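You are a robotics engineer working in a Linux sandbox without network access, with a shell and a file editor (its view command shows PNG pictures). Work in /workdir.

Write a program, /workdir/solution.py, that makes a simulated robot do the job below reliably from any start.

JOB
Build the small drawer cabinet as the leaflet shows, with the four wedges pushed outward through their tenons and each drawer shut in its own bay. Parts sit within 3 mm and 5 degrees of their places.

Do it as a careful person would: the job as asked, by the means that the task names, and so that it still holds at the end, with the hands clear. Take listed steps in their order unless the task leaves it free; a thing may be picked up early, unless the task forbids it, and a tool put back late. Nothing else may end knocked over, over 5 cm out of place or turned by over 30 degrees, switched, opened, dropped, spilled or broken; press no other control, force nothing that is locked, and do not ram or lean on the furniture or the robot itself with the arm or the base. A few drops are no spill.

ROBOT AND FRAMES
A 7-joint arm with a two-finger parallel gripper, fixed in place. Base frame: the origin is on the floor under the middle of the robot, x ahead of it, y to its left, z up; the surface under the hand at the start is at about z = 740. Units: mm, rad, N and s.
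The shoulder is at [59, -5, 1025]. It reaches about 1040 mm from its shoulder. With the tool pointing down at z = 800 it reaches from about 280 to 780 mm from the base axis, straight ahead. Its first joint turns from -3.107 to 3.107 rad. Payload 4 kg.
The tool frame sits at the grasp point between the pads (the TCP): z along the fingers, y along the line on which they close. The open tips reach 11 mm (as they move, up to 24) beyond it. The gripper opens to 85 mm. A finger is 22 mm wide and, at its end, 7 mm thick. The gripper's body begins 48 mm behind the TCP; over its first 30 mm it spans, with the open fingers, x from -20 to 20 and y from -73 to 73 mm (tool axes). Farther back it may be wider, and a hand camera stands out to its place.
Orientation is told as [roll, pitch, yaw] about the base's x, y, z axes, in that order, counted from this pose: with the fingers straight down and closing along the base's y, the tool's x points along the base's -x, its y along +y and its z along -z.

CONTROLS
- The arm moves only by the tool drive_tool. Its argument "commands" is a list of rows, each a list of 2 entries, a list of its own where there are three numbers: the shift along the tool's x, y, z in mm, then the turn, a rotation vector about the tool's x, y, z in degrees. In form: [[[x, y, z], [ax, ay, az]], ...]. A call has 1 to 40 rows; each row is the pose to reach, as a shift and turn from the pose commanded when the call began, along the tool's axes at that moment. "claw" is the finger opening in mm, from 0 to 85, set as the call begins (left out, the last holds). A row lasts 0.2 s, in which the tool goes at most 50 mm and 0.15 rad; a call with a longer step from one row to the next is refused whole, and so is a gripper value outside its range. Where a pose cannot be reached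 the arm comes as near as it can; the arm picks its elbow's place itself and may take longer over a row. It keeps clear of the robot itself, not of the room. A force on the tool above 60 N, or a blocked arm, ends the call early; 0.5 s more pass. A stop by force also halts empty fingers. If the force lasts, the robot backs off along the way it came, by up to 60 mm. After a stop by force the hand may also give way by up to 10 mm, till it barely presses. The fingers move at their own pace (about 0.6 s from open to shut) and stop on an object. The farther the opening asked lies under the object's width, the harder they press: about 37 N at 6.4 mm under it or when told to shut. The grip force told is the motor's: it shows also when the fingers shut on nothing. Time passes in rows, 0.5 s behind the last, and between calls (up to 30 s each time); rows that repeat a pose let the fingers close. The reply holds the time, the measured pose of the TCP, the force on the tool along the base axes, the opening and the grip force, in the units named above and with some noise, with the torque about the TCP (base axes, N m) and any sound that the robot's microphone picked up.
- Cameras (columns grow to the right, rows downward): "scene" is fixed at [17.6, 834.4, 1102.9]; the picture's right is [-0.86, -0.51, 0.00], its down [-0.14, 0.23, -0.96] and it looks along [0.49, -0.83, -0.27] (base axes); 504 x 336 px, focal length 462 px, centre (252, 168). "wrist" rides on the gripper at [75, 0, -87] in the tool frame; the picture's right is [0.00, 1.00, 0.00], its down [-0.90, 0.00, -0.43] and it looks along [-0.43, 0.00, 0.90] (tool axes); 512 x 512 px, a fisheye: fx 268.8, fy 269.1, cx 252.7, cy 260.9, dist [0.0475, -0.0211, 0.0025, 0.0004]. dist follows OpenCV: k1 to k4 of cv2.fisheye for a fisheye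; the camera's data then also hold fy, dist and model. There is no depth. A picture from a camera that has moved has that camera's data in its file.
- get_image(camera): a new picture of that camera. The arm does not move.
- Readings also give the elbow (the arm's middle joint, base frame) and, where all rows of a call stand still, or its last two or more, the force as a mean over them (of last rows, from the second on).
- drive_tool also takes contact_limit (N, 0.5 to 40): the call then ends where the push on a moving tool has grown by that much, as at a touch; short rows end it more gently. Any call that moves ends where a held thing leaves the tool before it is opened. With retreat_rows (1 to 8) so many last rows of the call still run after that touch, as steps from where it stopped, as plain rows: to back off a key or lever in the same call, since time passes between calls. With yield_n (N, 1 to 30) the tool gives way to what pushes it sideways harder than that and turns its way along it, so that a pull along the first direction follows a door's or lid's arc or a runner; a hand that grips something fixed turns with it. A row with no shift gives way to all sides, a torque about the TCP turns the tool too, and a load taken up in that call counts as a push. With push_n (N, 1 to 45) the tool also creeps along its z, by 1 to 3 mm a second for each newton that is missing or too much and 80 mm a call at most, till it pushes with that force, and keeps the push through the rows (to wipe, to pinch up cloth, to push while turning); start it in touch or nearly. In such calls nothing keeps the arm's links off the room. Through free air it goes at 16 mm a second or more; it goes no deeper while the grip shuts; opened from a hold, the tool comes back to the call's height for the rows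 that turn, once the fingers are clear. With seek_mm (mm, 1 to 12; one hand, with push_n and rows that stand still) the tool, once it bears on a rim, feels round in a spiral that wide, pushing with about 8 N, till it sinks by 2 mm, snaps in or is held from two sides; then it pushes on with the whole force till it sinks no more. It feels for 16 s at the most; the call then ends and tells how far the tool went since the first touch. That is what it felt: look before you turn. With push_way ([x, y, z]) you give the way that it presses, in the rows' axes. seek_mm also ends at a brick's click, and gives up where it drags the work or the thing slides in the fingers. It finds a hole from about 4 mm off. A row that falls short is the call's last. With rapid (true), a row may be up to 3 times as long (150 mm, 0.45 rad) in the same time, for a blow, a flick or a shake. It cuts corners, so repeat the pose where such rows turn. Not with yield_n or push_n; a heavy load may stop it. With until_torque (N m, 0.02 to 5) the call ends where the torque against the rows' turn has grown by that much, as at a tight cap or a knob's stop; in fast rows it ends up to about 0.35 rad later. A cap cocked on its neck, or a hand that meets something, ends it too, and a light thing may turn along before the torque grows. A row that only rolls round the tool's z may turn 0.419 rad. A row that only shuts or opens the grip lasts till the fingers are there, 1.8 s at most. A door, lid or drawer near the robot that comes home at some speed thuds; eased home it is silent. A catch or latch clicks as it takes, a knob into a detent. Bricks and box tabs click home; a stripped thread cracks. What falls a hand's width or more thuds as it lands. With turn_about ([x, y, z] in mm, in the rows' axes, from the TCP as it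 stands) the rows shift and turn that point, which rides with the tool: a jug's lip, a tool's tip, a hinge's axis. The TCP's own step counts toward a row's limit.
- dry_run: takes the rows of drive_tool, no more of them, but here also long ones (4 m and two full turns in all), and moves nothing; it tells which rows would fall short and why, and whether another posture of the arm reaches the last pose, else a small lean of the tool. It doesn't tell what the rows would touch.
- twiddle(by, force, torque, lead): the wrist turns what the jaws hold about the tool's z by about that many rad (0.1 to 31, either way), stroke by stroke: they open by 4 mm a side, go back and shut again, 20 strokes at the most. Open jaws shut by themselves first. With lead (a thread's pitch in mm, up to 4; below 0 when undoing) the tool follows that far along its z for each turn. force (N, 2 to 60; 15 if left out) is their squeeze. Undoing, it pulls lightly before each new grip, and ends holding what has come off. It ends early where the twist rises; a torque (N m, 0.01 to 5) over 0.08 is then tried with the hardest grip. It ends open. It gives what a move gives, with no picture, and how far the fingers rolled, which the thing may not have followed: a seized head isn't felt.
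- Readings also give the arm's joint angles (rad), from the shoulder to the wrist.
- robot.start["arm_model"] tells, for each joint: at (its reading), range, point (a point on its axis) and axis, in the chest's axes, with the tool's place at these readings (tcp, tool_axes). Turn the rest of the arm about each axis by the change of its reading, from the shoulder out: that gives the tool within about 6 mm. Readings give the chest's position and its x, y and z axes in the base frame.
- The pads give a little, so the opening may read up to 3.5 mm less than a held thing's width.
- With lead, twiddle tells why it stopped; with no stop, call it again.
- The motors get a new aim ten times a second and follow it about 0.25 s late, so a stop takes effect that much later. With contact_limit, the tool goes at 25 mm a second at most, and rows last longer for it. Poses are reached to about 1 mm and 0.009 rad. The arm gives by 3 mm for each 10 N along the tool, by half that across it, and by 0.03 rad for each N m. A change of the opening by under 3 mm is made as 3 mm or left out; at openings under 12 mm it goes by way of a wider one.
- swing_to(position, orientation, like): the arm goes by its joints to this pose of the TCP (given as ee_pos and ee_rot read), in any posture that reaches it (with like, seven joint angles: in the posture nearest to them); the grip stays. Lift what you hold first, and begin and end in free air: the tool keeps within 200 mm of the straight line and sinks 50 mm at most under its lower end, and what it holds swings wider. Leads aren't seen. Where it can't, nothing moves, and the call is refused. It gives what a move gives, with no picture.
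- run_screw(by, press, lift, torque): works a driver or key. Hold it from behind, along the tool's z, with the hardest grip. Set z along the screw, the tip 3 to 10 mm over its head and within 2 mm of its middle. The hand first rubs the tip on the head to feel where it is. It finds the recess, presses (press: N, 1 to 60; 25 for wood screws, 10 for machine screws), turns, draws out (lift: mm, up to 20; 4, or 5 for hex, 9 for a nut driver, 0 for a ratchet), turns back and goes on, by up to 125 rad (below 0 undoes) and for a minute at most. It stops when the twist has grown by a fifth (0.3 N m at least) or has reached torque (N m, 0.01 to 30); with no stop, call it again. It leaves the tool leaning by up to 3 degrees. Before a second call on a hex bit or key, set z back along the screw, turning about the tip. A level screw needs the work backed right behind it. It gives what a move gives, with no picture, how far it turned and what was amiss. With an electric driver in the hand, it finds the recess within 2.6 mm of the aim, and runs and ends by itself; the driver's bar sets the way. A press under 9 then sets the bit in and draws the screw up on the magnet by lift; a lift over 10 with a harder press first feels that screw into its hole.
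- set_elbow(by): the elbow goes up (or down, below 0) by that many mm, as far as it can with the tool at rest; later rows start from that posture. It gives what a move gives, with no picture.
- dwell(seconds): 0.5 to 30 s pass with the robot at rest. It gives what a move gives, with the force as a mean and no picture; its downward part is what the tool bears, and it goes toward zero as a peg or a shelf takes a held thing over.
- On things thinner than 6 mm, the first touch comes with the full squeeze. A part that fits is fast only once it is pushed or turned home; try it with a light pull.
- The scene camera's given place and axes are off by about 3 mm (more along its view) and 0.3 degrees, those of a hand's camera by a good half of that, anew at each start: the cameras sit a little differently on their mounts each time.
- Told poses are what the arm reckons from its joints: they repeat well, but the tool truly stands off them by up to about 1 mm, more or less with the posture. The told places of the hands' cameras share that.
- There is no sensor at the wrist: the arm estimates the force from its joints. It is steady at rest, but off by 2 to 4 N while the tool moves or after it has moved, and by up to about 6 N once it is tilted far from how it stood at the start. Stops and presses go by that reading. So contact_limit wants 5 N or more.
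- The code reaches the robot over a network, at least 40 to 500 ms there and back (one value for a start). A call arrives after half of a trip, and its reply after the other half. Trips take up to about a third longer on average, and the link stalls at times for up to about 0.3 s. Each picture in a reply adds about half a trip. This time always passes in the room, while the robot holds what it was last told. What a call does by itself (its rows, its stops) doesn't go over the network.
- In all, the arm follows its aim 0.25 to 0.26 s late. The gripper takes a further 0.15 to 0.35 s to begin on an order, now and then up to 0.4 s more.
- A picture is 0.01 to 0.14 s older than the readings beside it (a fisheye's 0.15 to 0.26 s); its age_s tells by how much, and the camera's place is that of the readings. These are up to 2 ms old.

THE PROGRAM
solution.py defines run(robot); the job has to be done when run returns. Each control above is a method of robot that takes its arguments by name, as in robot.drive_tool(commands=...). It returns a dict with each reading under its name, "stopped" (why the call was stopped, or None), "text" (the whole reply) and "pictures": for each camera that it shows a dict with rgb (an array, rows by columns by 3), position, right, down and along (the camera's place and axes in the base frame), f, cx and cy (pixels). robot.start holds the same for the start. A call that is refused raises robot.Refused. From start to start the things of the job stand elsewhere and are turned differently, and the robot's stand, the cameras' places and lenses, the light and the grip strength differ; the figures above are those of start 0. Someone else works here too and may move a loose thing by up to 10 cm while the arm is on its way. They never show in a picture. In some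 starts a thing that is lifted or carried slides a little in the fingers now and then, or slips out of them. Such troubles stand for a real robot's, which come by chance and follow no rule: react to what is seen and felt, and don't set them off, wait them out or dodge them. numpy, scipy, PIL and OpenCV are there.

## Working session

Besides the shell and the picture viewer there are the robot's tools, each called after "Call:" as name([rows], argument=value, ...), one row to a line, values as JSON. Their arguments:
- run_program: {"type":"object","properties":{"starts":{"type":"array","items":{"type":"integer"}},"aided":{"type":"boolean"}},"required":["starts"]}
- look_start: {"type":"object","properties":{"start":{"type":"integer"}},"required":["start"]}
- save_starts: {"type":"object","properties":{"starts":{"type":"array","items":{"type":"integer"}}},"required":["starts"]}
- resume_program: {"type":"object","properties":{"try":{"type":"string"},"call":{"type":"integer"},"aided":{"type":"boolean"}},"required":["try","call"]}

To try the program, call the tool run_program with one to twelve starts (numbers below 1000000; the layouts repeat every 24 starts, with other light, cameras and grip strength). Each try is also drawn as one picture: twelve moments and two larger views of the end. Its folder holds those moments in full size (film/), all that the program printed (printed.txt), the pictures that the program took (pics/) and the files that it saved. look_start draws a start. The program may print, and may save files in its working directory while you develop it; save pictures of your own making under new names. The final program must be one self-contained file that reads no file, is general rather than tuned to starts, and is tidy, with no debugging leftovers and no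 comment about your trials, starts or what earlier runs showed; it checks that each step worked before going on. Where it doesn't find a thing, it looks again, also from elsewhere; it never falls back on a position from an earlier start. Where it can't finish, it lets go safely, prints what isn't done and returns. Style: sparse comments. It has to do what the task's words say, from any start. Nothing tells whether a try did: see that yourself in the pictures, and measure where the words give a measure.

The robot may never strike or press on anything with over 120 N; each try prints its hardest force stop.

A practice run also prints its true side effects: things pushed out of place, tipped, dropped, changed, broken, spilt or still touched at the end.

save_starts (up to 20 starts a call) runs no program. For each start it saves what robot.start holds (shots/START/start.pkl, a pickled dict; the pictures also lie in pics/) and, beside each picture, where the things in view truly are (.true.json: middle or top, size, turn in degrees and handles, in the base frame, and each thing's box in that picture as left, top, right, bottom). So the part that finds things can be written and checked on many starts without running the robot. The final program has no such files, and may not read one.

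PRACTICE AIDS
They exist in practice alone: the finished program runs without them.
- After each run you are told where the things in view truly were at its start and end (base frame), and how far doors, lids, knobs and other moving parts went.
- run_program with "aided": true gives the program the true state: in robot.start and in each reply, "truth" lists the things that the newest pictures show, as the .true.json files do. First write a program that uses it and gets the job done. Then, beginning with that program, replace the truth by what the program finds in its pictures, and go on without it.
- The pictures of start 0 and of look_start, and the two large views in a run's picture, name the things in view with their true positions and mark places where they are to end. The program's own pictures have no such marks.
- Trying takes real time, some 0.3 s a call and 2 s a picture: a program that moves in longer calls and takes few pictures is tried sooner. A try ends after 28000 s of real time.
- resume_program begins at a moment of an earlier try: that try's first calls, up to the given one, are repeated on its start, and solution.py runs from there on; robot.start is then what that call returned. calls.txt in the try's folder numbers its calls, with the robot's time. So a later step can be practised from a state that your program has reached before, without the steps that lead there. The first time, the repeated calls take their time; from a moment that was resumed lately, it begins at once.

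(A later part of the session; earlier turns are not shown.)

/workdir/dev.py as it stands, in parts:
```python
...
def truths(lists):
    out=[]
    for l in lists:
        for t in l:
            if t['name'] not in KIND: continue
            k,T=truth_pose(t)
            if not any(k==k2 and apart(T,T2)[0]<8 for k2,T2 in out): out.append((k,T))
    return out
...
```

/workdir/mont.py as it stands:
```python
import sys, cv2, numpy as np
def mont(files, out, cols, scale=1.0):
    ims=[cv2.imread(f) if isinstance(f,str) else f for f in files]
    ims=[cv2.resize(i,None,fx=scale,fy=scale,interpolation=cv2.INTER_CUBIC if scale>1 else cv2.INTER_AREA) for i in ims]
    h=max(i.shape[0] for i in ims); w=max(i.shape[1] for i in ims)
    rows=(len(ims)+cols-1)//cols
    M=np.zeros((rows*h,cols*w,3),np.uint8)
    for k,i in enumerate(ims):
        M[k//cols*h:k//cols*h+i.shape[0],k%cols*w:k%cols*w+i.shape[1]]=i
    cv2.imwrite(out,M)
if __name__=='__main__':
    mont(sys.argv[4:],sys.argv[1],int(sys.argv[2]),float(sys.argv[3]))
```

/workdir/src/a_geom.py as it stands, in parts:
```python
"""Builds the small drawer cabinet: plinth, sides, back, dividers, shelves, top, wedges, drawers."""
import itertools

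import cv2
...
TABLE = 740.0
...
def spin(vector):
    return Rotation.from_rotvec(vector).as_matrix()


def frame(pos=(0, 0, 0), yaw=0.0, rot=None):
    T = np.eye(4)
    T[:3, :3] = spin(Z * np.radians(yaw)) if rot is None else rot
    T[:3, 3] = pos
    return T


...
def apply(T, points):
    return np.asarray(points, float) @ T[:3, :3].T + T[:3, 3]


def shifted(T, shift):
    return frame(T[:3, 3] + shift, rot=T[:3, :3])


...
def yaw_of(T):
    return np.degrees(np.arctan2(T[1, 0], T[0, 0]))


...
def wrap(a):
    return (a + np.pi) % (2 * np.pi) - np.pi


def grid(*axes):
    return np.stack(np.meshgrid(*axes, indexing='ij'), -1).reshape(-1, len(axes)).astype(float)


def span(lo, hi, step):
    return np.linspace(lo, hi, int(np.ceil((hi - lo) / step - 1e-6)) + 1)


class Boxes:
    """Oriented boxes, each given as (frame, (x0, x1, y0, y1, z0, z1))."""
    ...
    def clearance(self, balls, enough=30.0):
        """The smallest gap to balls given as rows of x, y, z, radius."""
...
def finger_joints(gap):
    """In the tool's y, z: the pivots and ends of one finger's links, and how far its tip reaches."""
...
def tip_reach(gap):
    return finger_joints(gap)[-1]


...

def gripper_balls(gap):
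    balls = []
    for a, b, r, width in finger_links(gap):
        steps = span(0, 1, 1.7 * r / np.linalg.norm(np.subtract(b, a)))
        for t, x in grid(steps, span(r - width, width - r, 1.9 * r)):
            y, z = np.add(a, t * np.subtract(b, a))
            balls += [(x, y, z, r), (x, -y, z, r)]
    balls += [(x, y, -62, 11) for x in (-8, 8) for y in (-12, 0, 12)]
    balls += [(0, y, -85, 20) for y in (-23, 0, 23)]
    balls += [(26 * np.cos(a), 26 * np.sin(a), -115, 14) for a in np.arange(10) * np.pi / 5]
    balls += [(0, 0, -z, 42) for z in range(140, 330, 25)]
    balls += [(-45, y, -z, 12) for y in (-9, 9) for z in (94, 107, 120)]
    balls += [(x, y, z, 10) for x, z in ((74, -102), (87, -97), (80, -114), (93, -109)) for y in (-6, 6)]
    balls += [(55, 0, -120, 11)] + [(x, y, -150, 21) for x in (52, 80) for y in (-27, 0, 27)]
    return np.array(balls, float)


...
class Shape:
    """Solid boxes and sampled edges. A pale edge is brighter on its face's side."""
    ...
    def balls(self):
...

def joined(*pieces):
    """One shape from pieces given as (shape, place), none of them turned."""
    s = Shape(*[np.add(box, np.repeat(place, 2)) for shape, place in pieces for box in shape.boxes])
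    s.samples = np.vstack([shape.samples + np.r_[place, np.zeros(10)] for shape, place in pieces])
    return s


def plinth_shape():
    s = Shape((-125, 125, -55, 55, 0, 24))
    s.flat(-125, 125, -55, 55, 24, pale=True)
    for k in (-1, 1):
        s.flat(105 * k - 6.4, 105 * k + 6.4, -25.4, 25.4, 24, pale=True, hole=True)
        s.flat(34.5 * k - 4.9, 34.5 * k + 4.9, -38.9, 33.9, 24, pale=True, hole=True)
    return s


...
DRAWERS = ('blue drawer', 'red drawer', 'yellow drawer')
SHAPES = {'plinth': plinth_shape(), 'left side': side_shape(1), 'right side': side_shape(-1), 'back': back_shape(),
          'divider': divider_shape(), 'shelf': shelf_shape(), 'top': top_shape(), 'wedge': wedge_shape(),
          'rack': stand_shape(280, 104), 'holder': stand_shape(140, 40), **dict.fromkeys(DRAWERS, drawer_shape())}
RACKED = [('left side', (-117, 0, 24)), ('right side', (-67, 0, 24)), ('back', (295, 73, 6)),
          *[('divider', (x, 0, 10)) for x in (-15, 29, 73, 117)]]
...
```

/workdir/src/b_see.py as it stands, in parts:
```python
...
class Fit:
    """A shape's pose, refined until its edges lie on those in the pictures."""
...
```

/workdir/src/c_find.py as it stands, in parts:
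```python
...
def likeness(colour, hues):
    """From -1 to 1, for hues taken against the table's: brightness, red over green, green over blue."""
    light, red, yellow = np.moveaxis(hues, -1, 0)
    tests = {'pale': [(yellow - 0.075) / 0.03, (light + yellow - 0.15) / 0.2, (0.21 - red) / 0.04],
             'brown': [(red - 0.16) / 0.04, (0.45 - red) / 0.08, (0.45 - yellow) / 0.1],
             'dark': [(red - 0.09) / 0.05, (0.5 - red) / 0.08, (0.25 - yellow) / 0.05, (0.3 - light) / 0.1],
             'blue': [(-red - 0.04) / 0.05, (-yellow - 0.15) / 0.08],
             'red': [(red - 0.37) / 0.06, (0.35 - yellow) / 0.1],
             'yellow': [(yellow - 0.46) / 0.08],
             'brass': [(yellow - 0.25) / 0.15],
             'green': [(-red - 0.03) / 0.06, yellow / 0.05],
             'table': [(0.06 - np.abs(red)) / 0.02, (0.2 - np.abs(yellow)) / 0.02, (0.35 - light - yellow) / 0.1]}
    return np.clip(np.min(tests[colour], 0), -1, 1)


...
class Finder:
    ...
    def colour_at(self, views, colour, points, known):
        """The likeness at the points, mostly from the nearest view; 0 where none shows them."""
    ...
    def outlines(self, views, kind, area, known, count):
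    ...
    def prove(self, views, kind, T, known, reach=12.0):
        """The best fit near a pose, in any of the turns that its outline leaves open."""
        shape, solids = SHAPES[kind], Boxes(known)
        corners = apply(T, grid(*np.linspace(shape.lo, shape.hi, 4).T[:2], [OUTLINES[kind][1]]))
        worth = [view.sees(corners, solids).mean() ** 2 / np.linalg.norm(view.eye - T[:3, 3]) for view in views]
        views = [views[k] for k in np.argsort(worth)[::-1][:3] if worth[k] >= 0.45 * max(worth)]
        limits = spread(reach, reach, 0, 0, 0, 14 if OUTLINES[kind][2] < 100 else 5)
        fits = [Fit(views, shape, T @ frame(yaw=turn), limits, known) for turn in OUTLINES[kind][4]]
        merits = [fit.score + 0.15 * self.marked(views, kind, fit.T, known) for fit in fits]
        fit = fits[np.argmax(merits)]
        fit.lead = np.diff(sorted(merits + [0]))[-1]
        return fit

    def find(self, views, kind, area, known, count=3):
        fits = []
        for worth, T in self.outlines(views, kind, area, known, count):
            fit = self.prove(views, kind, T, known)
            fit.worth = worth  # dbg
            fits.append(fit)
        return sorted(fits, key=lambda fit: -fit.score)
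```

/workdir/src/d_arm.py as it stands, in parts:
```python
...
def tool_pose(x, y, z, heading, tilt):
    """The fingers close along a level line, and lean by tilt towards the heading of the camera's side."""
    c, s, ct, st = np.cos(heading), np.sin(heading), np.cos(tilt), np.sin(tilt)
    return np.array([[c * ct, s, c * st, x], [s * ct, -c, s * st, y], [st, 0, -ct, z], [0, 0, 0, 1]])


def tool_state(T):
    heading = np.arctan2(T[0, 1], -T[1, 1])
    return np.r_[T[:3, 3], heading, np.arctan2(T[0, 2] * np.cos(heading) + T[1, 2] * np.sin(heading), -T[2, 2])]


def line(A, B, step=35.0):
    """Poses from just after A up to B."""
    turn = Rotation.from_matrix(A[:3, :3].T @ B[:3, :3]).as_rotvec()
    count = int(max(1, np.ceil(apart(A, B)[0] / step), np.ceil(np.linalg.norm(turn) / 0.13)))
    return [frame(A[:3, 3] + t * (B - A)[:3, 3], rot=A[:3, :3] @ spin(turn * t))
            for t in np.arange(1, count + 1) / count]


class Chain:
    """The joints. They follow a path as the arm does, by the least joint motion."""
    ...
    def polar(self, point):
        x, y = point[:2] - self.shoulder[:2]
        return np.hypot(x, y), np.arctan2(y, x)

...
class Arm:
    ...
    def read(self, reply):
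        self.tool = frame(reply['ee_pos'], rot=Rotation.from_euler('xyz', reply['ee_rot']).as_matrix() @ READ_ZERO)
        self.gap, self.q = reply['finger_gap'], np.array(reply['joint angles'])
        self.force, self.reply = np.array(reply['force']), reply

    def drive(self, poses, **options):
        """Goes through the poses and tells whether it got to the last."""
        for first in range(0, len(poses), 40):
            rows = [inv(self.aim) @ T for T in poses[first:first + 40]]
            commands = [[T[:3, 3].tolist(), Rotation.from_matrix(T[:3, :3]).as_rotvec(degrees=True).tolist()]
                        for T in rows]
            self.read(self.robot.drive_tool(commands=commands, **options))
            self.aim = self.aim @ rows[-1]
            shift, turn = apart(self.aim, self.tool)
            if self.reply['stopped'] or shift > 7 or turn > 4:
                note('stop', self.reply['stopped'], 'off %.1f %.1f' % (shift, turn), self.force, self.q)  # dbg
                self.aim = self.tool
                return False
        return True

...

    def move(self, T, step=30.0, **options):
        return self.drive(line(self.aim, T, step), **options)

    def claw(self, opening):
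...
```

```bash
cd /workdir && python3 - <<'E'
s=open('src/c_find.py').read()
s=s.replace("'brown': [(red - 0.16) / 0.04,","'brown': [(red - 0.14) / 0.04,").replace("'yellow': [(yellow - 0.46) / 0.08]","'yellow': [(yellow - 0.38) / 0.08]")
s=s.replace("'green': [(-red - 0.03) / 0.06, yellow / 0.05]","'green': [(0.02 - red) / 0.08, (yellow - 0.1) / 0.05]")
s=s.replace("""        views = [views[k] for k in np.argsort(worth)[::-1][:3] if worth[k] >= 0.45 * max(worth)]
""","""        best = [views[k] for k in np.argsort(worth)[::-1][:3] if worth[k] >= 0.45 * max(worth)]
""").replace("fits = [Fit(views, shape, T @ frame(yaw=turn), limits, known)","fits = [Fit(best, shape, T @ frame(yaw=turn), limits, known)")
i=s.index("    def find(")
s=s[:i]+'''    def find(self, views, kind, area, known, tries=3):
        """The proven fits in an area, the likeliest first."""
        fits = [(worth, self.prove(views, kind, T, known)) for worth, T in self.outlines(views, kind, area, known, tries)]
        note('find', kind, [(round(float(w), 2), round(float(f.score), 2), f.count) for w, f in fits])  # dbg
        least = {'kit': (0, 0.33), 'plinth': (0.5, 0.5), 'top': (0.5, 0.55)}.get(kind, (0.6, 0.42))
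        fits = [(worth + fit.score, fit) for worth, fit in fits if worth > least[0] and fit.score > least[1]]
        return [fit for _, fit in sorted(fits, key=lambda pair: -pair[0])]

    def leaflet(self, views, room, known):
        """Boxes for the board that leans at the back, slice by slice from where the bare table ends."""
        xs, ys, boxes = span(320, 840, 40), span(110, 450, 5), []
        bare = self.colour_at(views, 'table', apply(room, grid(xs, ys, [0])), known).reshape(len(xs), -1)
        for x, row in zip(xs, bare):
            covered = (np.convolve(row < -0.3, np.ones(14), 'valid') > 9) & (row[:-13] < -0.3)
            if covered.any() or np.mean(row > 0.3) < 0.5:
                y = ys[covered.argmax()] if covered.any() else max(160, ys[row > 0.3].max(initial=0))
                boxes.append((room @ frame((x, y, 0), rot=spin(-X * np.pi / 6)), (-35, 35, 0, 170, 0, 310)))
        return boxes
'''
open('src/c_find.py','w').write(s)

s=open('src/a_geom.py').read()
i=s.index("def joined("); j=s.index("def plinth_shape")
s=s[:i]+'''def joined(pieces):
    """One shape from pieces given as (shape, frame), turned by right angles only."""
    s = Shape(*[np.sort(apply(T, np.reshape(box, (3, 2)).T), 0).T.ravel() for shape, T in pieces for box in shape.boxes])
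    for shape, T in pieces:
        rows = shape.samples.copy()
        rows[:, :12] = (rows[:, :12].reshape(-1, 3) @ T[:3, :3].T).reshape(-1, 12)
        rows[:, :3] += T[:3, 3]
        s.samples = np.vstack([s.samples, rows])
    return s


'''+s[j:]
i=s.index("RACKED = ")
s=s[:i]+'''STANDS = [('rack', frame()), ('holder', frame((295, 73, 0)))]
RACKED = [('left side', frame((-117, 0, 24))), ('right side', frame((-67, 0, 24))), ('back', frame((295, 73, 6))),
          *[('divider', frame((x, 0, 10))) for x in (-15, 29, 73, 117)]]
SHAPES['kit'] = joined([(SHAPES[kind], T) for kind, T in STANDS + RACKED])
'''
s=s.replace("import itertools\n","import functools\nimport itertools\nfrom collections import namedtuple\n")
s=s.replace("def gripper_balls(gap):","@functools.lru_cache(None)\ndef gripper_balls(gap):")
open('src/a_geom.py','w').write(s)

s=open('src/d_arm.py').read()
s=s.replace('''        for first in range(0, len(poses), 40):''','''        for first in range(0, len(poses), 40):''')
s=s.replace('''    def move(self, T, step=30.0, **options):
        return self.drive(line(self.aim, T, step), **options)
''','''    def glide(self, poses, **options):
        """Like drive, but it sets off and comes to rest gently."""
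        def between(A, B, share):
            turn = Rotation.from_matrix(A[:3, :3].T @ B[:3, :3]).as_rotvec()
            return frame(A[:3, 3] + share * (B - A)[:3, 3], rot=A[:3, :3] @ spin(turn * share))
        poses = [between(self.aim, poses[0], 0.35)] + poses
        return self.drive(poses[:-1] + [between(*poses[-2:], 0.7)] + poses[-1:] * 2, **options)

    def move(self, T, step=30.0, **options):
        return self.glide(line(self.aim, T, step), **options)
''')
open('src/d_arm.py','w').write(s)
E
cat > src/e_plan.py <<'E'


# ---------------------------------------------------------------- grips and seats

Grip = namedtuple('Grip', 'T width opening cost')


def grip_options(base, headings, width, openings, options):
    """Each option: offset towards the camera's side, height of the fingertips, tilt in degrees and cost."""
    grips = []
    for heading, (offset, low, tilt, cost), (k, opening) in itertools.product(headings, options, enumerate(openings)):
        h, t, reach = np.radians(heading), np.radians(tilt), tip_reach(width)
        along = offset - (reach - 8) * np.sin(t)
        height = low + reach * np.cos(t) + 11 * abs(np.sin(t))
        T = tool_pose(base[0] + along * np.cos(h), base[1] + along * np.sin(h), height, h, t)
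        grips.append(Grip(T, width, opening, cost + 0.6 * k))
    return grips


def tilted(offset, low, tilts, cost=0.0):
    return [(offset, low, tilt, cost + abs(tilt) / 25) for tilt in tilts]


LENGTHWISE, CROSSWISE = (0, 180), (90, -90)
SIDE_GRIPS = grip_options((0, 0), CROSSWISE, 12, (26, 20), [
    (offset, low, tilt, abs(tilt) / 12 + (low - 127) / 15) for low in (127, 134)
    for offset, tilt in ((0, 0), (8, 10), (20, 20), (0, -10), (0, -20))])
DRAWER_GRIPS = (grip_options((0, -26), (-90,), 58, (74, 68), [(0, 9, -22, 0), (0, 9, -32, 0.6)])
                + grip_options((0, -26), (90,), 58, (74, 68), [(0, 9, 48, 1.5), (0, 9, 58, 2)])
                + grip_options((0, 0), CROSSWISE, 58, (74, 68), tilted(0, 12, (0, 20, 40, 55), 2))
                + [g for x in (-27, 27) for g in grip_options((x, 0), CROSSWISE, 4, (18,), tilted(0, 20, (0, 25, 50), 4))]
                + grip_options((0, -36), LENGTHWISE, 6, (18,), tilted(0, 27, (0, 25, 50), 4)))
GRIPS = {
    'plinth': grip_options((0, -2.5), CROSSWISE, 59.2, (62.2,), [(0, 18.3, 0, 0)]),
    'left side': SIDE_GRIPS, 'right side': SIDE_GRIPS,
    'back': grip_options((0, 0), LENGTHWISE, 6, (22,), [(45, 94, 0, 0), (62, 94, 10, 1), (78, 94, 20, 2)]),
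    'divider': grip_options((0, 0), CROSSWISE, 9, (22,), [(0, 19, 0, 0), (0, 19, -15, 0.7), (-16, 18, 33, 1),
                                                         (-20, 18, 27, 1.3), (-16, 18, 45, 2)]),
    'shelf': grip_options((0, -36), LENGTHWISE, 6, (20,), tilted(-12, 10.5, (0,)) + tilted(0, 10.5, (15, 30, 45))),
    'top': (grip_options((0, 0), LENGTHWISE, 12, (28,), tilted(0, 16, (0, 15, 30, 45)))
            + grip_options((0, 0), CROSSWISE, 66, (80,), tilted(0, 15, (0, 20, 35, 45, 55, 62), 1))),
    'wedge': grip_options((0, -16), CROSSWISE, 10, (24, 18), tilted(0, 2, (0, 12, -12, 25, 40, 52))),
    **dict.fromkeys(DRAWERS, DRAWER_GRIPS)}

# a part's pose in the plinth's frame, the turns that leave it the same, and offsets on its way in:
# where it waits, where it is lined up, and where it is let go
Seat = namedtuple('Seat', 'name kind T turns wait ready free')


def seats():
    def seat(name, kind, x, y, z, wait, ready, turns=(0,), yaw=0, free=(0, 0, 0)):
        return Seat(name, kind, frame((x, y, 24 + z), yaw), turns, *np.array([wait, ready, free], float))

    steps = [seat(kind, kind, x, 0, 0, (0, 0, 34), (0, 0, 19)) for kind, x in (('right side', 105), ('left side', -105))]
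    steps.append(seat('back', 'back', 0, 37, 0, (0, 12, 162), (0, 0.5, 156), LENGTHWISE))
    steps += [seat('bottom divider', 'divider', x, -2.5, -7, (0, -10, 22), (0, -0.3, 11), LENGTHWISE) for x in (34.5, -34.5)]
    for level, z in (('lower', 42), ('upper', 97)):
        steps.append(seat(level + ' shelf', 'shelf', 0, -6, z, (0, -98, 0), (0, -83, 0)))
        steps.append(seat(level + ' divider', 'divider', 0, -2.5, z + 5, (0, -10, 30), (0, 0, 22), LENGTHWISE))
    steps.append(seat('top', 'top', 0, 0, 151.2, (0, 0, 54), (0, 0, 42), LENGTHWISE))
    steps += [seat('wedge', 'wedge', 101 * k, y, 163.2, (-30 * k, 0, 34), (-29 * k, 0, 1), yaw=-90 * k)
              for y in (20, -20) for k in (1, -1)]
    steps += [seat(kind, kind, x, -5, 0, (0, -100, 10), (0, -85, 1), free=(0, -36, 0))
              for kind, x in zip(DRAWERS, (-69, 0, 69))]
    return steps


SEATS = seats()


class Thing:
    def __init__(self, kind, T):
        self.kind, self.shape, self.T = kind, SHAPES[kind], T

    def boxes(self):
        return [(self.T, box) for box in self.shape.boxes]

    @property
    def centre(self):
        return apply(self.T, self.shape.middle)


def moved_balls(T, balls):
    return np.c_[apply(T, balls[:, :3]), balls[:, 3]]


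def hover_height(kind, grip):
    """How far over the grip the open fingers clear the part."""
    return max(45.0, SHAPES[kind].hi[2] - grip.T[2, 3] + 40)


def release_opening(grip):
    return min(grip.opening, grip.width + 8)


class Layout:
    """What is known to stand where, and what the arm can do there."""

    def __init__(self, chain):
        self.chain, self.things, self.cabinet, self.room = chain, [], None, None
        self.furniture = [(frame((0, 0, TABLE)), (-2000, 2000, -2000, 2000, -100, 270))]

    def furnish(self, room):
        """The rack is screwed to the table, so it tells where the table's edges and the walls are."""
        self.room = room
        fixed = [(-2000, 2000, -2000, 2000, -100, 0), (860, 1000, -2000, 2000, 0, 1500), (-2000, 2000, 470, 600, 0, 1500),
                 (-700, -280, -150, 130, 0, 45), (-700, -420, 170, 470, 0, 270)]
        self.furniture = [(room, box) for box in fixed]
        self.furniture += [(room @ T, box) for kind, T in STANDS for box in SHAPES[kind].boxes]

    def boxes(self, *without):
        return self.furniture + [box for thing in self.things if thing not in without for box in thing.boxes()]

    def cover(self, *without):
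        """What can hide a thing: all but the table and the walls."""
        return self.boxes(*without)[3:]

    def room_for(self, solids, poses, gap):
        """The least spare reach and the least clearance of the gripper at the poses."""
        slack = min(self.chain.slack(T) for T in poses)
        if slack < 4:
            return slack, -1.0
        return slack, solids.clearance(np.vstack([moved_balls(T, gripper_balls(gap)) for T in poses]), 8.0)

    @staticmethod
    def price(slack, clearance, least):
        if slack < 4 or clearance < least:
            return np.inf
        return max(0, 30 - slack) / 15 + max(0, least + 3 - clearance) / 3

    def pick_price(self, kind, T, grip, solids):
        G = T @ grip.T
        poses = [shifted(G, Z * h) for h in span(0, hover_height(kind, grip), 20)]
        return self.price(*self.room_for(solids, poses, grip.opening), 1.0)

    def seat_poses(self, site, seat, turn, offsets):
        return [site @ shifted(seat.T @ frame(yaw=turn), offset) for offset in offsets]

    def seat_options(self, site, seat, solids):
        """The grips and turns with which the part can be put in, each with its price."""
        options = []
        for grip, turn in itertools.product(GRIPS[seat.kind], seat.turns):
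            way = [seat.wait, *np.linspace(seat.ready, seat.free, 4)]
            poses = [T @ grip.T for T in self.seat_poses(site, seat, turn, way)]
            price = self.price(*self.room_for(solids, poses, grip.width), 0.8)
            if price < np.inf:
                price += self.price(*self.room_for(solids, poses[-1:], release_opening(grip)), 0.3) / 2
            if price < np.inf:
                options.append((grip.cost + price, grip, turn))
        return options

    def plans(self, thing, seat, without=()):
        """Ways to take a thing straight to its seat, the best first."""
        solids = Boxes(self.boxes(thing, *without))
        others = Boxes(self.boxes(thing, self.cabinet, *without)[1:])
        way = self.seat_poses(self.cabinet.T, seat, 0, [seat.wait, seat.ready])
        if others.clearance(np.vstack([moved_balls(T, thing.shape.balls()) for T in way])) < 5:
            return []
        plans = [(price + self.pick_price(thing.kind, thing.T, grip, solids), grip, turn)
                 for price, grip, turn in self.seat_options(self.cabinet.T, seat, solids)]
        return sorted((plan for plan in plans if plan[0] < np.inf), key=lambda plan: plan[0])
E
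cat > tmp/lay.py <<'E'
from dev import *
def note(*a): pass
import dev; dev.note=note
def layout(n):
    st=pickle.load(open(f'shots/{n}/start.pkl','rb')); lists=[]
    for f in glob.glob(f'shots/{n}/**/*.true.json',recursive=True):
        d=json.load(open(f)); lists.append(d if isinstance(d,list) else d['things'])
    for r in glob.glob(f'runs/012_start{n+24}/log.pkl'): lists+=[d['truth'] for _,_,d in pickle.load(open(r,'rb')) if 'truth' in d]
    tr=truths(lists); W=Layout(Chain(st))
    ls=[T for k,T in tr if k=='left side']; F=ls[0]@frame((117,0,-24)); W.furnish(F)
    W.things=[Thing(k,F@T) for k,T in RACKED]+[Thing(k,T) for k,T in tr if k not in dict(RACKED)]
    W.cabinet=[t for t in W.things if t.kind=='plinth'][0]
    return st,W
if __name__=='__main__':
  for n in range(24):
    st,W=layout(n); c=W.cabinet
    if abs(wrap(np.radians(yaw_of(c.T)-yaw_of(W.room))))>2: c.T=c.T@frame(yaw=180)
    pieces=[(SHAPES['plinth'],frame())]; o=[]; t0=time.time()
    for seat in SEATS:
        cand=[t for t in W.things if t.kind==seat.kind]
        so=W.seat_options(c.T,seat,Boxes(W.boxes(*cand)))
        ps=[(W.plans(t,seat),t) for t in cand]; ps.sort(key=lambda p:p[0][0][0] if p[0] else 99)
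        if not so: o.append(seat.kind[:2]+':SEAT')
        elif not ps: o.append(seat.kind[:2]+':-')
        elif not ps[0][0]: o.append(seat.kind[:2]+':PICK')
        else: p,g,turn=ps[0][0][0]; o.append('%s:%.1f/%d'%(seat.kind[:2],p,round(np.degrees(tool_state(g.T)[4]))))
        if ps: W.things.remove(ps[0][1])
        pieces.append((SHAPES[seat.kind],seat.T)); c.shape=joined(pieces)
    print(n,'r%d'%W.chain.polar(c.T[:3,3])[0],' '.join(o))
E
ls shots/0 shots/0/pics; ./r tmp/lay.py
```

```text
shots/0:
pics
start.pkl

shots/0/pics:
000_scene.json
000_scene.png
000_scene.true.json
000_wrist.json
000_wrist.png
000_wrist.true.json
0 r462 ri:PICK le:0.0/0 ba:0.0/0 di:1.3/27 di:1.3/27 sh:0.0/0 di:0.0/0 sh:0.0/0 di:0.7/-15 to:0.0/0 we:1.3/0 we:1.3/0 we:PICK we:PICK bl:SEAT re:SEAT ye:SEAT
1 r502 ri:PICK le:0.0/0 ba:0.0/0 di:1.0/33 di:1.0/33 sh:0.0/0 di:0.0/0 sh:0.0/0 di:0.0/0 to:1.2/30 we:1.3/0 we:1.3/0 we:PICK we:PICK bl:1.3/-22 re:- ye:-
2 r547 ri:PICK le:0.1/0 ba:0.0/0 di:1.0/33 di:1.0/33 sh:0.0/0 di:0.0/0 sh:0.0/0 di:0.7/-15 to:1.9/45 we:1.3/0 we:1.3/0 we:1.3/0 we:PICK bl:0.2/-22 re:0.2/-22 ye:PICK
3 r565 ri:PICK le:0.0/0 ba:0.0/0 di:1.0/33 di:1.0/33 sh:0.6/15 di:0.0/0 sh:0.6/15 di:PICK to:2.7/45 we:1.3/0 we:1.3/0 we:1.3/0 we:PICK bl:0.2/-22 re:1.7/-22 ye:-
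4 r600 ri:PICK le:0.8/10 ba:PICK di:1.0/33 di:1.0/33 sh:0.0/0 di:0.0/0 sh:1.8/15 di:0.0/0 to:3.3/55 we:PICK we:PICK we:PICK we:PICK bl:0.2/-22 re:0.2/-22 ye:-
5 r576 ri:PICK le:0.0/0 ba:1.1/0 di:1.0/33 di:1.0/33 sh:0.0/0 di:0.0/0 sh:0.0/0 di:0.0/0 to:2.7/45 we:1.3/0 we:1.3/0 we:1.3/0 we:PICK bl:0.2/-22 re:0.2/-22 ye:-
6 r553 ri:PICK le:0.1/0 ba:0.0/0 di:1.0/33 di:1.0/33 sh:0.0/0 di:0.0/0 sh:0.3/0 di:0.0/0 to:2.8/35 we:1.3/0 we:1.5/12 we:1.5/-12 we:2.2/-12 bl:0.2/-22 re:0.2/-22 ye:-
7 r395 ri:PICK le:0.8/10 ba:0.0/0 di:SEAT di:SEAT sh:0.1/0 di:0.0/0 sh:0.0/0 di:0.0/0 to:0.0/0 we:1.3/0 we:1.3/0 we:PICK we:PICK bl:SEAT re:SEAT ye:SEAT
8 r565 ri:PICK le:0.0/0 ba:0.5/0 di:1.0/33 di:1.0/33 sh:0.0/0 di:0.0/0 sh:0.0/0 di:0.7/-15 to:2.4/35 we:1.3/0 we:1.3/0 we:1.5/-12 we:PICK bl:0.2/-22 re:0.2/-22 ye:-
9 r545 ri:PICK le:0.8/10 ba:0.0/0 di:1.0/33 di:1.0/33 sh:0.0/0 di:0.0/0 sh:0.0/0 di:0.1/0 to:1.8/45 we:1.3/0 we:1.3/0 we:1.3/0 we:1.5/-12 bl:0.2/-22 re:- ye:-
10 r582 ri:PICK le:0.0/0 ba:1.3/0 di:1.0/33 di:1.0/33 sh:0.0/0 di:0.0/0 sh:0.6/15 di:0.7/-15 to:3.6/62 we:1.3/0 we:1.3/0 we:PICK we:PICK bl:0.2/-22 re:0.2/-22 ye:-
11 r576 ri:PICK le:0.0/0 ba:0.5/0 di:1.0/33 di:1.0/33 sh:0.0/0 di:0.0/0 sh:0.0/0 di:PICK to:3.5/62 we:1.3/0 we:1.3/0 we:1.3/0 we:3.2/12 bl:0.2/-22 re:PICK ye:-
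12 r482 ri:PICK le:0.0/0 ba:0.0/0 di:1.0/33 di:1.0/33 sh:0.0/0 di:0.0/0 sh:0.0/0 di:0.0/0 to:1.2/15 we:2.2/-12 we:PICK we:PICK we:- bl:SEAT re:1.3/-22 ye:-
13 r553 ri:PICK le:0.8/10 ba:0.0/0 di:1.0/33 di:1.0/33 sh:0.0/0 di:0.0/0 sh:0.0/0 di:0.0/0 to:1.7/30 we:1.3/0 we:1.3/0 we:2.2/-12 we:- bl:0.2/-22 re:PICK ye:-
14 r566 ri:PICK le:0.0/0 ba:0.5/0 di:1.0/33 di:1.0/33 sh:0.0/0 di:0.0/0 sh:0.6/15 di:PICK to:2.5/45 we:1.3/0 we:1.3/0 we:1.3/0 we:PICK bl:0.2/-22 re:- ye:-
15 r511 ri:PICK le:0.0/0 ba:0.0/0 di:1.0/33 di:1.0/33 sh:0.0/0 di:0.0/0 sh:0.0/0 di:0.0/0 to:2.4/45 we:1.3/0 we:1.3/0 we:PICK we:PICK bl:PICK re:- ye:-
16 r582 ri:PICK le:0.8/10 ba:PICK di:1.0/33 di:1.0/33 sh:0.0/0 di:0.0/0 sh:0.3/0 di:0.0/0 to:2.8/45 we:1.3/0 we:1.3/0 we:1.3/0 we:1.7/0 bl:0.2/-22 re:- ye:-
17 r536 ri:PICK le:0.1/0 ba:0.0/0 di:1.0/33 di:1.0/33 sh:0.0/0 di:0.0/0 sh:0.0/0 di:0.0/0 to:1.8/45 we:1.3/0 we:1.3/0 we:1.3/0 we:- bl:PICK re:0.2/-22 ye:-
18 r589 ri:PICK le:0.0/0 ba:0.0/0 di:1.0/33 di:1.0/33 sh:0.0/0 di:0.0/0 sh:0.9/15 di:0.2/0 to:3.1/45 we:1.3/0 we:1.3/0 we:1.3/0 we:- bl:PICK re:0.2/-22 ye:-
19 r612 ri:PICK le:0.8/-10 ba:PICK di:1.0/33 di:1.0/33 sh:0.0/0 di:0.0/0 sh:0.3/0 di:PICK to:2.8/45 we:1.5/-12 we:1.3/0 we:1.3/0 we:1.3/0 bl:PICK re:- ye:-
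20 r558 ri:PICK le:0.1/0 ba:0.0/0 di:1.0/33 di:1.0/33 sh:0.0/0 di:0.0/0 sh:0.0/0 di:0.7/-15 to:2.4/35 we:1.3/0 we:1.3/0 we:2.2/-12 we:- bl:0.2/-22 re:0.2/-22 ye:-
21 r626 ri:PICK le:0.8/0 ba:SEAT di:1.0/33 di:1.0/33 sh:0.6/15 di:0.0/0 sh:1.1/15 di:PICK to:4.4/62 we:1.9/12 we:PICK we:PICK we:PICK bl:0.2/-22 re:- ye:-
22 r547 ri:PICK le:0.0/0 ba:0.0/0 di:1.0/33 di:1.0/33 sh:0.0/0 di:0.0/0 sh:0.0/0 di:0.0/0 to:1.2/30 we:1.3/0 we:1.3/0 we:1.3/0 we:1.3/0 bl:0.2/-22 re:- ye:-
23 r566 ri:PICK le:0.8/10 ba:PICK di:1.0/33 di:1.0/33 sh:0.0/0 di:0.0/0 sh:0.6/15 di:0.0/0 to:5.1/62 we:1.3/0 we:3.5/-12 we:PICK we:PICK bl:PICK re:- ye:-
```

```bash
cd /workdir && python3 - <<'E'
s=open('src/e_plan.py').read()
s=s.replace("[(45, 94, 0, 0), (62, 94, 10, 1), (78, 94, 20, 2)]","[(45, 94, 0, 0), (62, 94, 10, 1), (45, 94, -10, 1),\n                                                      (45, 96, -20, 2), (60, 100, -30, 3)]")
s=s.replace("(-20, 18, 27, 1.3), (-16, 18, 45, 2)]","(-20, 18, 27, 1.3), (-16, 18, 45, 2), (-8, 22, 18, 1),\n                                                         (-8, 23, 33, 1.6)]")
s=s.replace("[(0, 9, -22, 0), (0, 9, -32, 0.6)]","[(0, 9, -24, 0), (0, 9, -32, 0.6), (-2, 9, -18, 0.6)]")
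s=s.replace("(0, -100, 10), (0, -85, 1), free=(0, -36, 0)","(0, -93, 8), (0, -84, 1), free=(0, -38, 0)")
s=s.replace("for low in (127, 134)","for low in (127, 134, 141)")
open('src/e_plan.py','w').write(s)
s=open('src/d_arm.py').read()
s=s.replace("257","250")
open('src/d_arm.py','w').write(s)
E
cat > tmp/g.py <<'E'
from tmp.lay import *
for k in GRIPS:
    if k in DRAWERS[1:]+('left side',): continue
    B=Boxes([(frame(),b) for b in SHAPES[k].boxes]); o=[]
    for g in GRIPS[k]:
        b=gripper_balls(g.width); c=B.clearance(moved_balls(g.T,b[(b[:,2]<-12)]))
        if c<1.5: o.append((tool_state(g.T).round(1).tolist(),g.width,round(c,1)))
    print(k,len(GRIPS[k]),o[:6],len(o))
st,W=layout(0); t=[t for t in W.things if t.kind=='right side'][0]; S=Boxes(W.boxes(t))
for g in GRIPS['right side'][:30]:
    if abs(tool_state(g.T)[4])<0.01: print(tool_state(g.T),g.opening,S.clearance(moved_balls(t.T@g.T,gripper_balls(g.opening))),S.clearance(moved_balls(t.T@g.T,gripper_balls(12))))
for gap in(0,12,20,26,58): print(gap,np.array(finger_joints(gap)[:5]).round(1).tolist())
E
./r tmp/g.py
```

```text
plinth 2 [] 0
right side 60 [([0.0, 0.0, 151.5, 1.6, 0.0], 12, np.float64(0.6)), ([0.0, 0.0, 151.5, 1.6, 0.0], 12, np.float64(0.6)), ([0.0, 5.1, 153.0, 1.6, 0.2], 12, np.float64(0.6)), ([0.0, 5.1, 153.0, 1.6, 0.2], 12, np.float64(0.6)), ([0.0, 14.4, 153.8, 1.6, 0.3], 12, np.float64(0.6)), ([0.0, 14.4, 153.8, 1.6, 0.3], 12, np.float64(0.6))] 60
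back 10 [([45.0, 0.0, 118.4, 0.0, 0.0], 6, np.float64(0.7)), ([59.1, 0.0, 120.0, 0.0, 0.2], 6, np.float64(0.7)), ([47.9, 0.0, 120.0, 0.0, -0.2], 6, np.float64(0.7)), ([50.6, 0.0, 122.7, 0.0, -0.3], 6, np.float64(0.7)), ([68.2, 0.0, 126.7, 0.0, -0.5], 6, np.float64(0.7)), ([-45.0, 0.0, 118.4, 3.1, 0.0], 6, np.float64(0.7))] 10
divider 14 [] 0
shelf 8 [] 0
top 20 [([0.0, 0.0, 40.5, 0.0, 0.0], 12, np.float64(1.3)), ([-4.3, 0.0, 42.5, 0.0, 0.3], 12, np.float64(0.8)), ([-8.2, 0.0, 42.7, 0.0, 0.5], 12, np.float64(0.7)), ([-11.7, 0.0, 41.1, 0.0, 0.8], 12, np.float64(0.8)), ([0.0, 0.0, 40.5, 3.1, 0.0], 12, np.float64(1.3)), ([4.3, -0.0, 42.5, 3.1, 0.3], 12, np.float64(0.8))] 8
wedge 24 [] 0
blue drawer 44 [([0.0, -27.5, 30.9, -1.6, -0.3], 58, np.float64(0.8)), ([0.0, -27.5, 30.9, -1.6, -0.3], 58, np.float64(0.8)), ([-0.0, -7.3, 34.0, 1.6, 0.7], 58, np.float64(0.0)), ([-0.0, -7.3, 34.0, 1.6, 0.7], 58, np.float64(0.0)), ([-0.0, -9.4, 32.2, 1.6, 1.0], 58, np.float64(0.0)), ([-0.0, -9.4, 32.2, 1.6, 1.0], 58, np.float64(0.0))] 12
[  0.     0.   151.5    1.57   0.  ] 26 -6.242322111085967 -1.011402851572715
[  0.     0.   151.5    1.57   0.  ] 20 -4.405974099080398 -1.011402851572715
[  0.     0.   158.5    1.57   0.  ] 26 -2.699999999999992 1.9367775554568443
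[  0.     0.   158.5    1.57   0.  ] 20 0.3000000000000078 1.9367775554568443
[  0.     0.   165.5    1.57   0.  ] 26 -0.02380835546232163 5.356779515715244
[  0.     0.   165.5    1.57   0.  ] 20 1.9486333141150283 5.356779515715244
0 [[12.7, -77.5], [7.2, -20.8], [26.7, -25.8], [57.5, -65.7], [30.6, -84.0]]
12 [[12.7, -77.5], [13.2, -20.5], [32.7, -25.5], [59.3, -68.7], [30.6, -84.0]]
20 [[12.7, -77.5], [17.2, -20.7], [36.7, -25.7], [60.3, -70.7], [30.6, -84.0]]
26 [[12.7, -77.5], [20.2, -21.0], [39.7, -26.0], [60.9, -72.3], [30.6, -84.0]]
58 [[12.7, -77.5], [36.2, -25.6], [55.7, -30.6], [63.0, -81.6], [30.6, -84.0]]
```

```bash
cd /workdir && python3 - <<'E'
s=open('src/e_plan.py').read()
i=s.index("SIDE_GRIPS ="); j=s.index("DRAWER_GRIPS =")
s=s[:i]+'''SIDE_GRIPS = grip_options((0, 0), CROSSWISE, 12, (26, 20), [
    option for low in (128, 148) for option in tilted(20, low, (0, 12, 24, -12, -24), (low - 128) / 20)])
'''+s[j:]
open('src/e_plan.py','w').write(s)
E
./r tmp/lay.py | cut -c1-100
```

```text
0 r462 ri:1.0/0 le:0.0/0 ba:0.0/0 di:1.3/27 di:1.3/27 sh:0.0/0 di:0.0/0 sh:0.0/0 di:0.7/-15 to:0.0/0
1 r502 ri:1.0/0 le:0.0/0 ba:0.0/0 di:1.0/33 di:1.0/33 sh:0.0/0 di:0.0/0 sh:0.0/0 di:0.0/0 to:1.2/30 
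2 r547 ri:1.0/0 le:0.0/0 ba:0.0/0 di:1.0/33 di:1.0/33 sh:0.0/0 di:0.0/0 sh:0.0/0 di:0.7/-15 to:1.9/4
3 r565 ri:1.0/0 le:0.0/0 ba:0.0/0 di:1.0/33 di:1.0/33 sh:0.6/15 di:0.0/0 sh:0.6/15 di:PICK to:2.7/45
4 r600 ri:1.0/0 le:0.0/0 ba:PICK di:1.0/33 di:1.0/33 sh:0.0/0 di:0.0/0 sh:1.8/15 di:0.0/0 to:3.3/55 
5 r576 ri:1.0/0 le:0.0/0 ba:1.1/0 di:1.0/33 di:1.0/33 sh:0.0/0 di:0.0/0 sh:0.0/0 di:0.0/0 to:2.7/45 
6 r553 ri:1.0/0 le:0.0/0 ba:0.0/0 di:1.0/33 di:1.0/33 sh:0.0/0 di:0.0/0 sh:0.3/0 di:0.0/0 to:2.8/35 
7 r395 ri:1.0/0 le:0.5/12 ba:0.0/0 di:SEAT di:SEAT sh:0.0/0 di:0.0/0 sh:0.0/0 di:0.0/0 to:0.0/0 we:1
8 r565 ri:1.0/0 le:0.0/0 ba:0.5/0 di:1.0/33 di:1.0/33 sh:0.0/0 di:0.0/0 sh:0.0/0 di:0.7/-15 to:2.4/3
9 r545 ri:1.0/0 le:0.4/0 ba:0.0/0 di:1.0/33 di:1.0/33 sh:0.0/0 di:0.0/0 sh:0.0/0 di:0.1/0 to:1.8/45 
10 r582 ri:1.0/0 le:0.0/0 ba:1.3/0 di:1.0/33 di:1.0/33 sh:0.0/0 di:0.0/0 sh:0.6/15 di:0.7/-15 to:3.6
11 r576 ri:1.0/0 le:0.0/0 ba:0.5/0 di:1.0/33 di:1.0/33 sh:0.0/0 di:0.0/0 sh:0.0/0 di:PICK to:3.5/62 
12 r482 ri:1.0/0 le:0.0/0 ba:0.0/0 di:1.0/33 di:1.0/33 sh:0.0/0 di:0.0/0 sh:0.0/0 di:0.0/0 to:1.2/15
13 r553 ri:1.0/0 le:0.4/0 ba:0.0/0 di:1.0/33 di:1.0/33 sh:0.0/0 di:0.0/0 sh:0.0/0 di:0.0/0 to:1.7/30
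14 r566 ri:1.0/0 le:0.0/0 ba:0.5/0 di:1.0/33 di:1.0/33 sh:0.0/0 di:0.0/0 sh:0.6/15 di:1.1/18 to:2.5/
15 r511 ri:1.0/0 le:0.0/0 ba:0.0/0 di:1.0/33 di:1.0/33 sh:0.0/0 di:0.0/0 sh:0.0/0 di:0.0/0 to:2.4/45
16 r582 ri:1.0/0 le:0.5/12 ba:PICK di:1.0/33 di:1.0/33 sh:0.0/0 di:0.0/0 sh:0.3/0 di:0.0/0 to:2.8/45
17 r536 ri:1.0/0 le:0.0/0 ba:0.0/0 di:1.0/33 di:1.0/33 sh:0.0/0 di:0.0/0 sh:0.0/0 di:0.0/0 to:1.8/45
18 r589 ri:1.0/0 le:0.0/0 ba:0.0/0 di:1.0/33 di:1.0/33 sh:0.0/0 di:0.0/0 sh:0.9/15 di:0.2/0 to:3.1/4
19 r612 ri:1.5/12 le:0.5/-12 ba:PICK di:1.0/33 di:1.0/33 sh:0.0/0 di:0.0/0 sh:0.3/0 di:PICK to:2.8/4
20 r558 ri:1.0/0 le:0.0/0 ba:0.0/0 di:1.0/33 di:1.0/33 sh:0.0/0 di:0.0/0 sh:0.0/0 di:0.7/-15 to:2.4/
21 r626 ri:1.4/0 le:0.0/0 ba:PICK di:1.0/33 di:1.0/33 sh:0.6/15 di:0.0/0 sh:1.1/15 di:PICK to:4.4/62
22 r547 ri:1.0/0 le:0.0/0 ba:0.0/0 di:1.0/33 di:1.0/33 sh:0.0/0 di:0.0/0 sh:0.0/0 di:0.0/0 to:1.2/30
23 r566 ri:1.0/0 le:0.5/12 ba:PICK di:1.0/33 di:1.0/33 sh:0.0/0 di:0.0/0 sh:0.6/15 di:0.0/0 to:5.1/6
```

```bash
cd /workdir && cat > tmp/g2.py <<'E'
from tmp.lay import *
for n in (4,16,19,21,23):
    st,W=layout(n); c=W.cabinet
    if abs(wrap(np.radians(yaw_of(c.T)-yaw_of(W.room))))>2: c.T=c.T@frame(yaw=180)
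    W.things=[t for t in W.things if 'side' not in t.kind]; c.shape=joined([(SHAPES['plinth'],frame())]+[(SHAPES[s.kind],s.T) for s in SEATS[:2]])
    b=[t for t in W.things if t.kind=='back'][0]; S=Boxes(W.boxes(b)); seat=SEATS[2]
    print(n,'back r %d az %d'%(W.chain.polar(b.T[:3,3])[0],np.degrees(W.chain.polar(b.T[:3,3])[1])-yaw_of(b.T)-90),'cab r %d'%W.chain.polar(c.T[:3,3])[0])
    for h,off,tilt in ((180,45,0),(180,45,-20),(180,60,-30),(180,80,-20),(180,80,-35),(180,85,-45),(0,0,30),(0,-40,30),(0,-80,40)):
        g=grip_options((0,0),(h,),6,(22,),[(off,94+abs(tilt)/5,tilt,0)])[0]
        print('  ',h,off,tilt,[round(W.chain.slack(shifted(b.T@g.T,Z*z))) for z in (0,25,60)],np.round(W.room_for(S,[T@g.T for T in W.seat_poses(c.T,seat,0,[seat.wait,seat.ready,seat.free])],6)),end=';')
    print()
st,W=layout(3); c=W.cabinet; c.shape=joined([(SHAPES['plinth'],frame())]+[(SHAPES[s.kind],s.T) for s in SEATS[:8]]); seat=SEATS[8]; S=Boxes(c.boxes())
d=[t for t in W.things if t.kind=='divider'][0]
for g in GRIPS['divider'][:7]: print(tool_state(g.T),np.round(W.room_for(S,[T@g.T for T in W.seat_poses(c.T,seat,0,[seat.wait,seat.ready,seat.free])],9),1),[round(W.chain.slack(shifted(d.T@g.T,Z*z))) for z in (0,45)])
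E
./r tmp/g2.py
```

```text
4 back r 743 az -18 cab r 600
   180 45 0 [-17, -23, -32] [10.  8.];   180 45 -20 [6, 1, -8] [25.  6.];   180 60 -30 [14, 9, 2] [ 31. -16.];   180 80 -20 [9, 4, -5] [ 24. -12.];   180 80 -35 [15, 11, 4] [ 32. -12.];   180 85 -45 [16, 13, 8] [ 36. -10.];   0 0 30 [10, 6, -2] [34. -7.];   0 -40 30 [13, 9, 1] [33. -5.];   0 -80 40 [16, 13, 6] [ 34. -12.];
16 back r 729 az -14 cab r 582
   180 45 0 [-6, -12, -21] [27.  8.];   180 45 -20 [10, 4, -4] [43.  6.];   180 60 -30 [13, 9, 1] [ 51. -16.];   180 80 -20 [10, 5, -4] [ 43. -12.];   180 80 -35 [12, 8, 1] [ 51. -12.];   180 85 -45 [9, 6, 1] [ 56. -10.];   0 0 30 [14, 9, 1] [53. -7.];   0 -40 30 [14, 9, 2] [52. -5.];   0 -80 40 [11, 7, 1] [ 54. -12.];
19 back r 717 az -10 cab r 612
   180 45 0 [2, -3, -13] [8. 8.];   180 45 -20 [10, 5, -4] [38.  6.];   180 60 -30 [9, 4, -3] [ 55. -16.];   180 80 -20 [8, 3, -6] [ 43. -12.];   180 80 -35 [4, 0, -7] [ 61. -12.];   180 85 -45 [-2, -5, -10] [ 73. -10.];   0 0 30 [14, 9, 1] [49. -7.];   0 -40 30 [11, 6, -1] [53. -5.];   0 -80 40 [2, -1, -8] [ 67. -12.];
21 back r 743 az -18 cab r 626
   180 45 0 [-17, -23, -31] [-7. -1.];   180 45 -20 [6, 1, -8] [19.  6.];   180 60 -30 [14, 10, 2] [ 33. -16.];   180 80 -20 [9, 4, -5] [ 22. -12.];   180 80 -35 [16, 12, 5] [ 38. -12.];   180 85 -45 [16, 13, 8] [ 48. -10.];   0 0 30 [10, 6, -2] [29. -7.];   0 -40 30 [13, 9, 1] [32. -5.];   0 -80 40 [16, 13, 7] [ 43. -12.];
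23 back r 729 az -14 cab r 566
   180 45 0 [-6, -12, -21] [46.  8.];   180 45 -20 [9, 4, -4] [72.  6.];   180 60 -30 [13, 9, 1] [ 85. -16.];   180 80 -20 [10, 5, -4] [ 74. -12.];   180 80 -35 [12, 8, 1] [ 89. -12.];   180 85 -45 [9, 6, 1] [ 89. -10.];   0 0 30 [13, 9, 1] [82. -7.];   0 -40 30 [14, 9, 2] [85. -5.];   0 -80 40 [11, 7, 1] [ 93. -12.];
[ 0.    0.   43.49  1.57  0.  ] [124.4   8. ] [186, 178]
[ 0.    4.27 45.5   1.57 -0.26] [52.5  8. ] [104, 98]
[ -0.   -24.98  44.53   1.57   0.58] [166.5   8. ] [96, 103]
[ -0.   -27.49  44.82   1.57   0.47] [192.8   8. ] [123, 131]
[ -0.   -27.66  43.1    1.57   0.79] [111.7   8. ] [44, 45]
[ -0.   -13.1   48.69   1.57   0.31] [220.   8.] [184, 193]
[ -0.   -16.98  49.53   1.57   0.58] [174.6   8. ] [105, 112]
```

```bash
cd /workdir && cat > tmp/g2.py <<'E'
from tmp.lay import *
for n in (4,19):
    st,W=layout(n); c=W.cabinet
    if abs(wrap(np.radians(yaw_of(c.T)-yaw_of(W.room))))>2: c.T=c.T@frame(yaw=180)
    W.things=[t for t in W.things if 'side' not in t.kind]; c.shape=joined([(SHAPES['plinth'],frame())]+[(SHAPES[s.kind],s.T) for s in SEATS[:2]])
    b=[t for t in W.things if t.kind=='back'][0]; S=Boxes(W.boxes(b)); seat=SEATS[2]; B=Boxes([(frame(),SHAPES['back'].boxes[0])])
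    for tilt in(-20,-25,-30):
      for off in (15,30,45):
        for low in (90,96):
          g=grip_options((0,0),(180,),6,(22,),[(off,low,tilt,0)])[0]; bb=gripper_balls(6)
          print((tilt,off,low),[round(W.chain.slack(shifted(b.T@g.T,Z*z))) for z in (0,24)],np.round(W.room_for(S,[T@g.T for T in W.seat_poses(c.T,seat,0,[seat.wait,seat.ready,seat.free])],6)),round(B.clearance(moved_balls(g.T,bb[bb[:,2]<-48]))),end='; ')
      print()
E
./r tmp/g2.py
```

```text
(-20, 15, 90) [3, -1] [28.  4.] 5; (-20, 15, 96) [2, -3] [25.  6.] 9; (-20, 30, 90) [5, 1] [29.  8.] 5; (-20, 30, 96) [4, -1] [26.  8.] 9; (-20, 45, 90) [7, 2] [29.  2.] 5; (-20, 45, 96) [6, 1] [26.  5.] 9; 
(-25, 15, 90) [8, 4] [33.  8.] 3; (-25, 15, 96) [7, 3] [31.  8.] 7; (-25, 30, 90) [10, 6] [33.  7.] 3; (-25, 30, 96) [9, 5] [31.  8.] 7; (-25, 45, 90) [11, 7] [33. -6.] 3; (-25, 45, 96) [10, 6] [30. -3.] 7; 
(-30, 15, 90) [13, 9] [38.  4.] 2; (-30, 15, 96) [12, 8] [36.  8.] 5; (-30, 30, 90) [14, 10] [38. -1.] 2; (-30, 30, 96) [13, 9] [35.  1.] 5; (-30, 45, 90) [15, 11] [ 37. -15.] 2; (-30, 45, 96) [14, 10] [34. -9.] 5; 
(-20, 15, 90) [12, 7] [37.  4.] 5; (-20, 15, 96) [11, 6] [34.  6.] 9; (-20, 30, 90) [12, 7] [40.  8.] 5; (-20, 30, 96) [11, 6] [37.  8.] 9; (-20, 45, 90) [12, 7] [42.  2.] 5; (-20, 45, 96) [10, 6] [39.  5.] 9; 
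(-25, 15, 90) [13, 9] [46.  8.] 3; (-25, 15, 96) [12, 8] [43.  8.] 7; (-25, 30, 90) [13, 9] [48.  7.] 3; (-25, 30, 96) [12, 7] [46.  8.] 7; (-25, 45, 90) [12, 8] [50. -6.] 3; (-25, 45, 96) [11, 7] [47. -3.] 7; 
(-30, 15, 90) [14, 10] [55.  4.] 2; (-30, 15, 96) [13, 9] [52.  8.] 5; (-30, 30, 90) [13, 9] [57. -1.] 2; (-30, 30, 96) [12, 8] [54.  1.] 5; (-30, 45, 90) [12, 8] [ 58. -15.] 2; (-30, 45, 96) [11, 7] [55. -9.] 5; 
```

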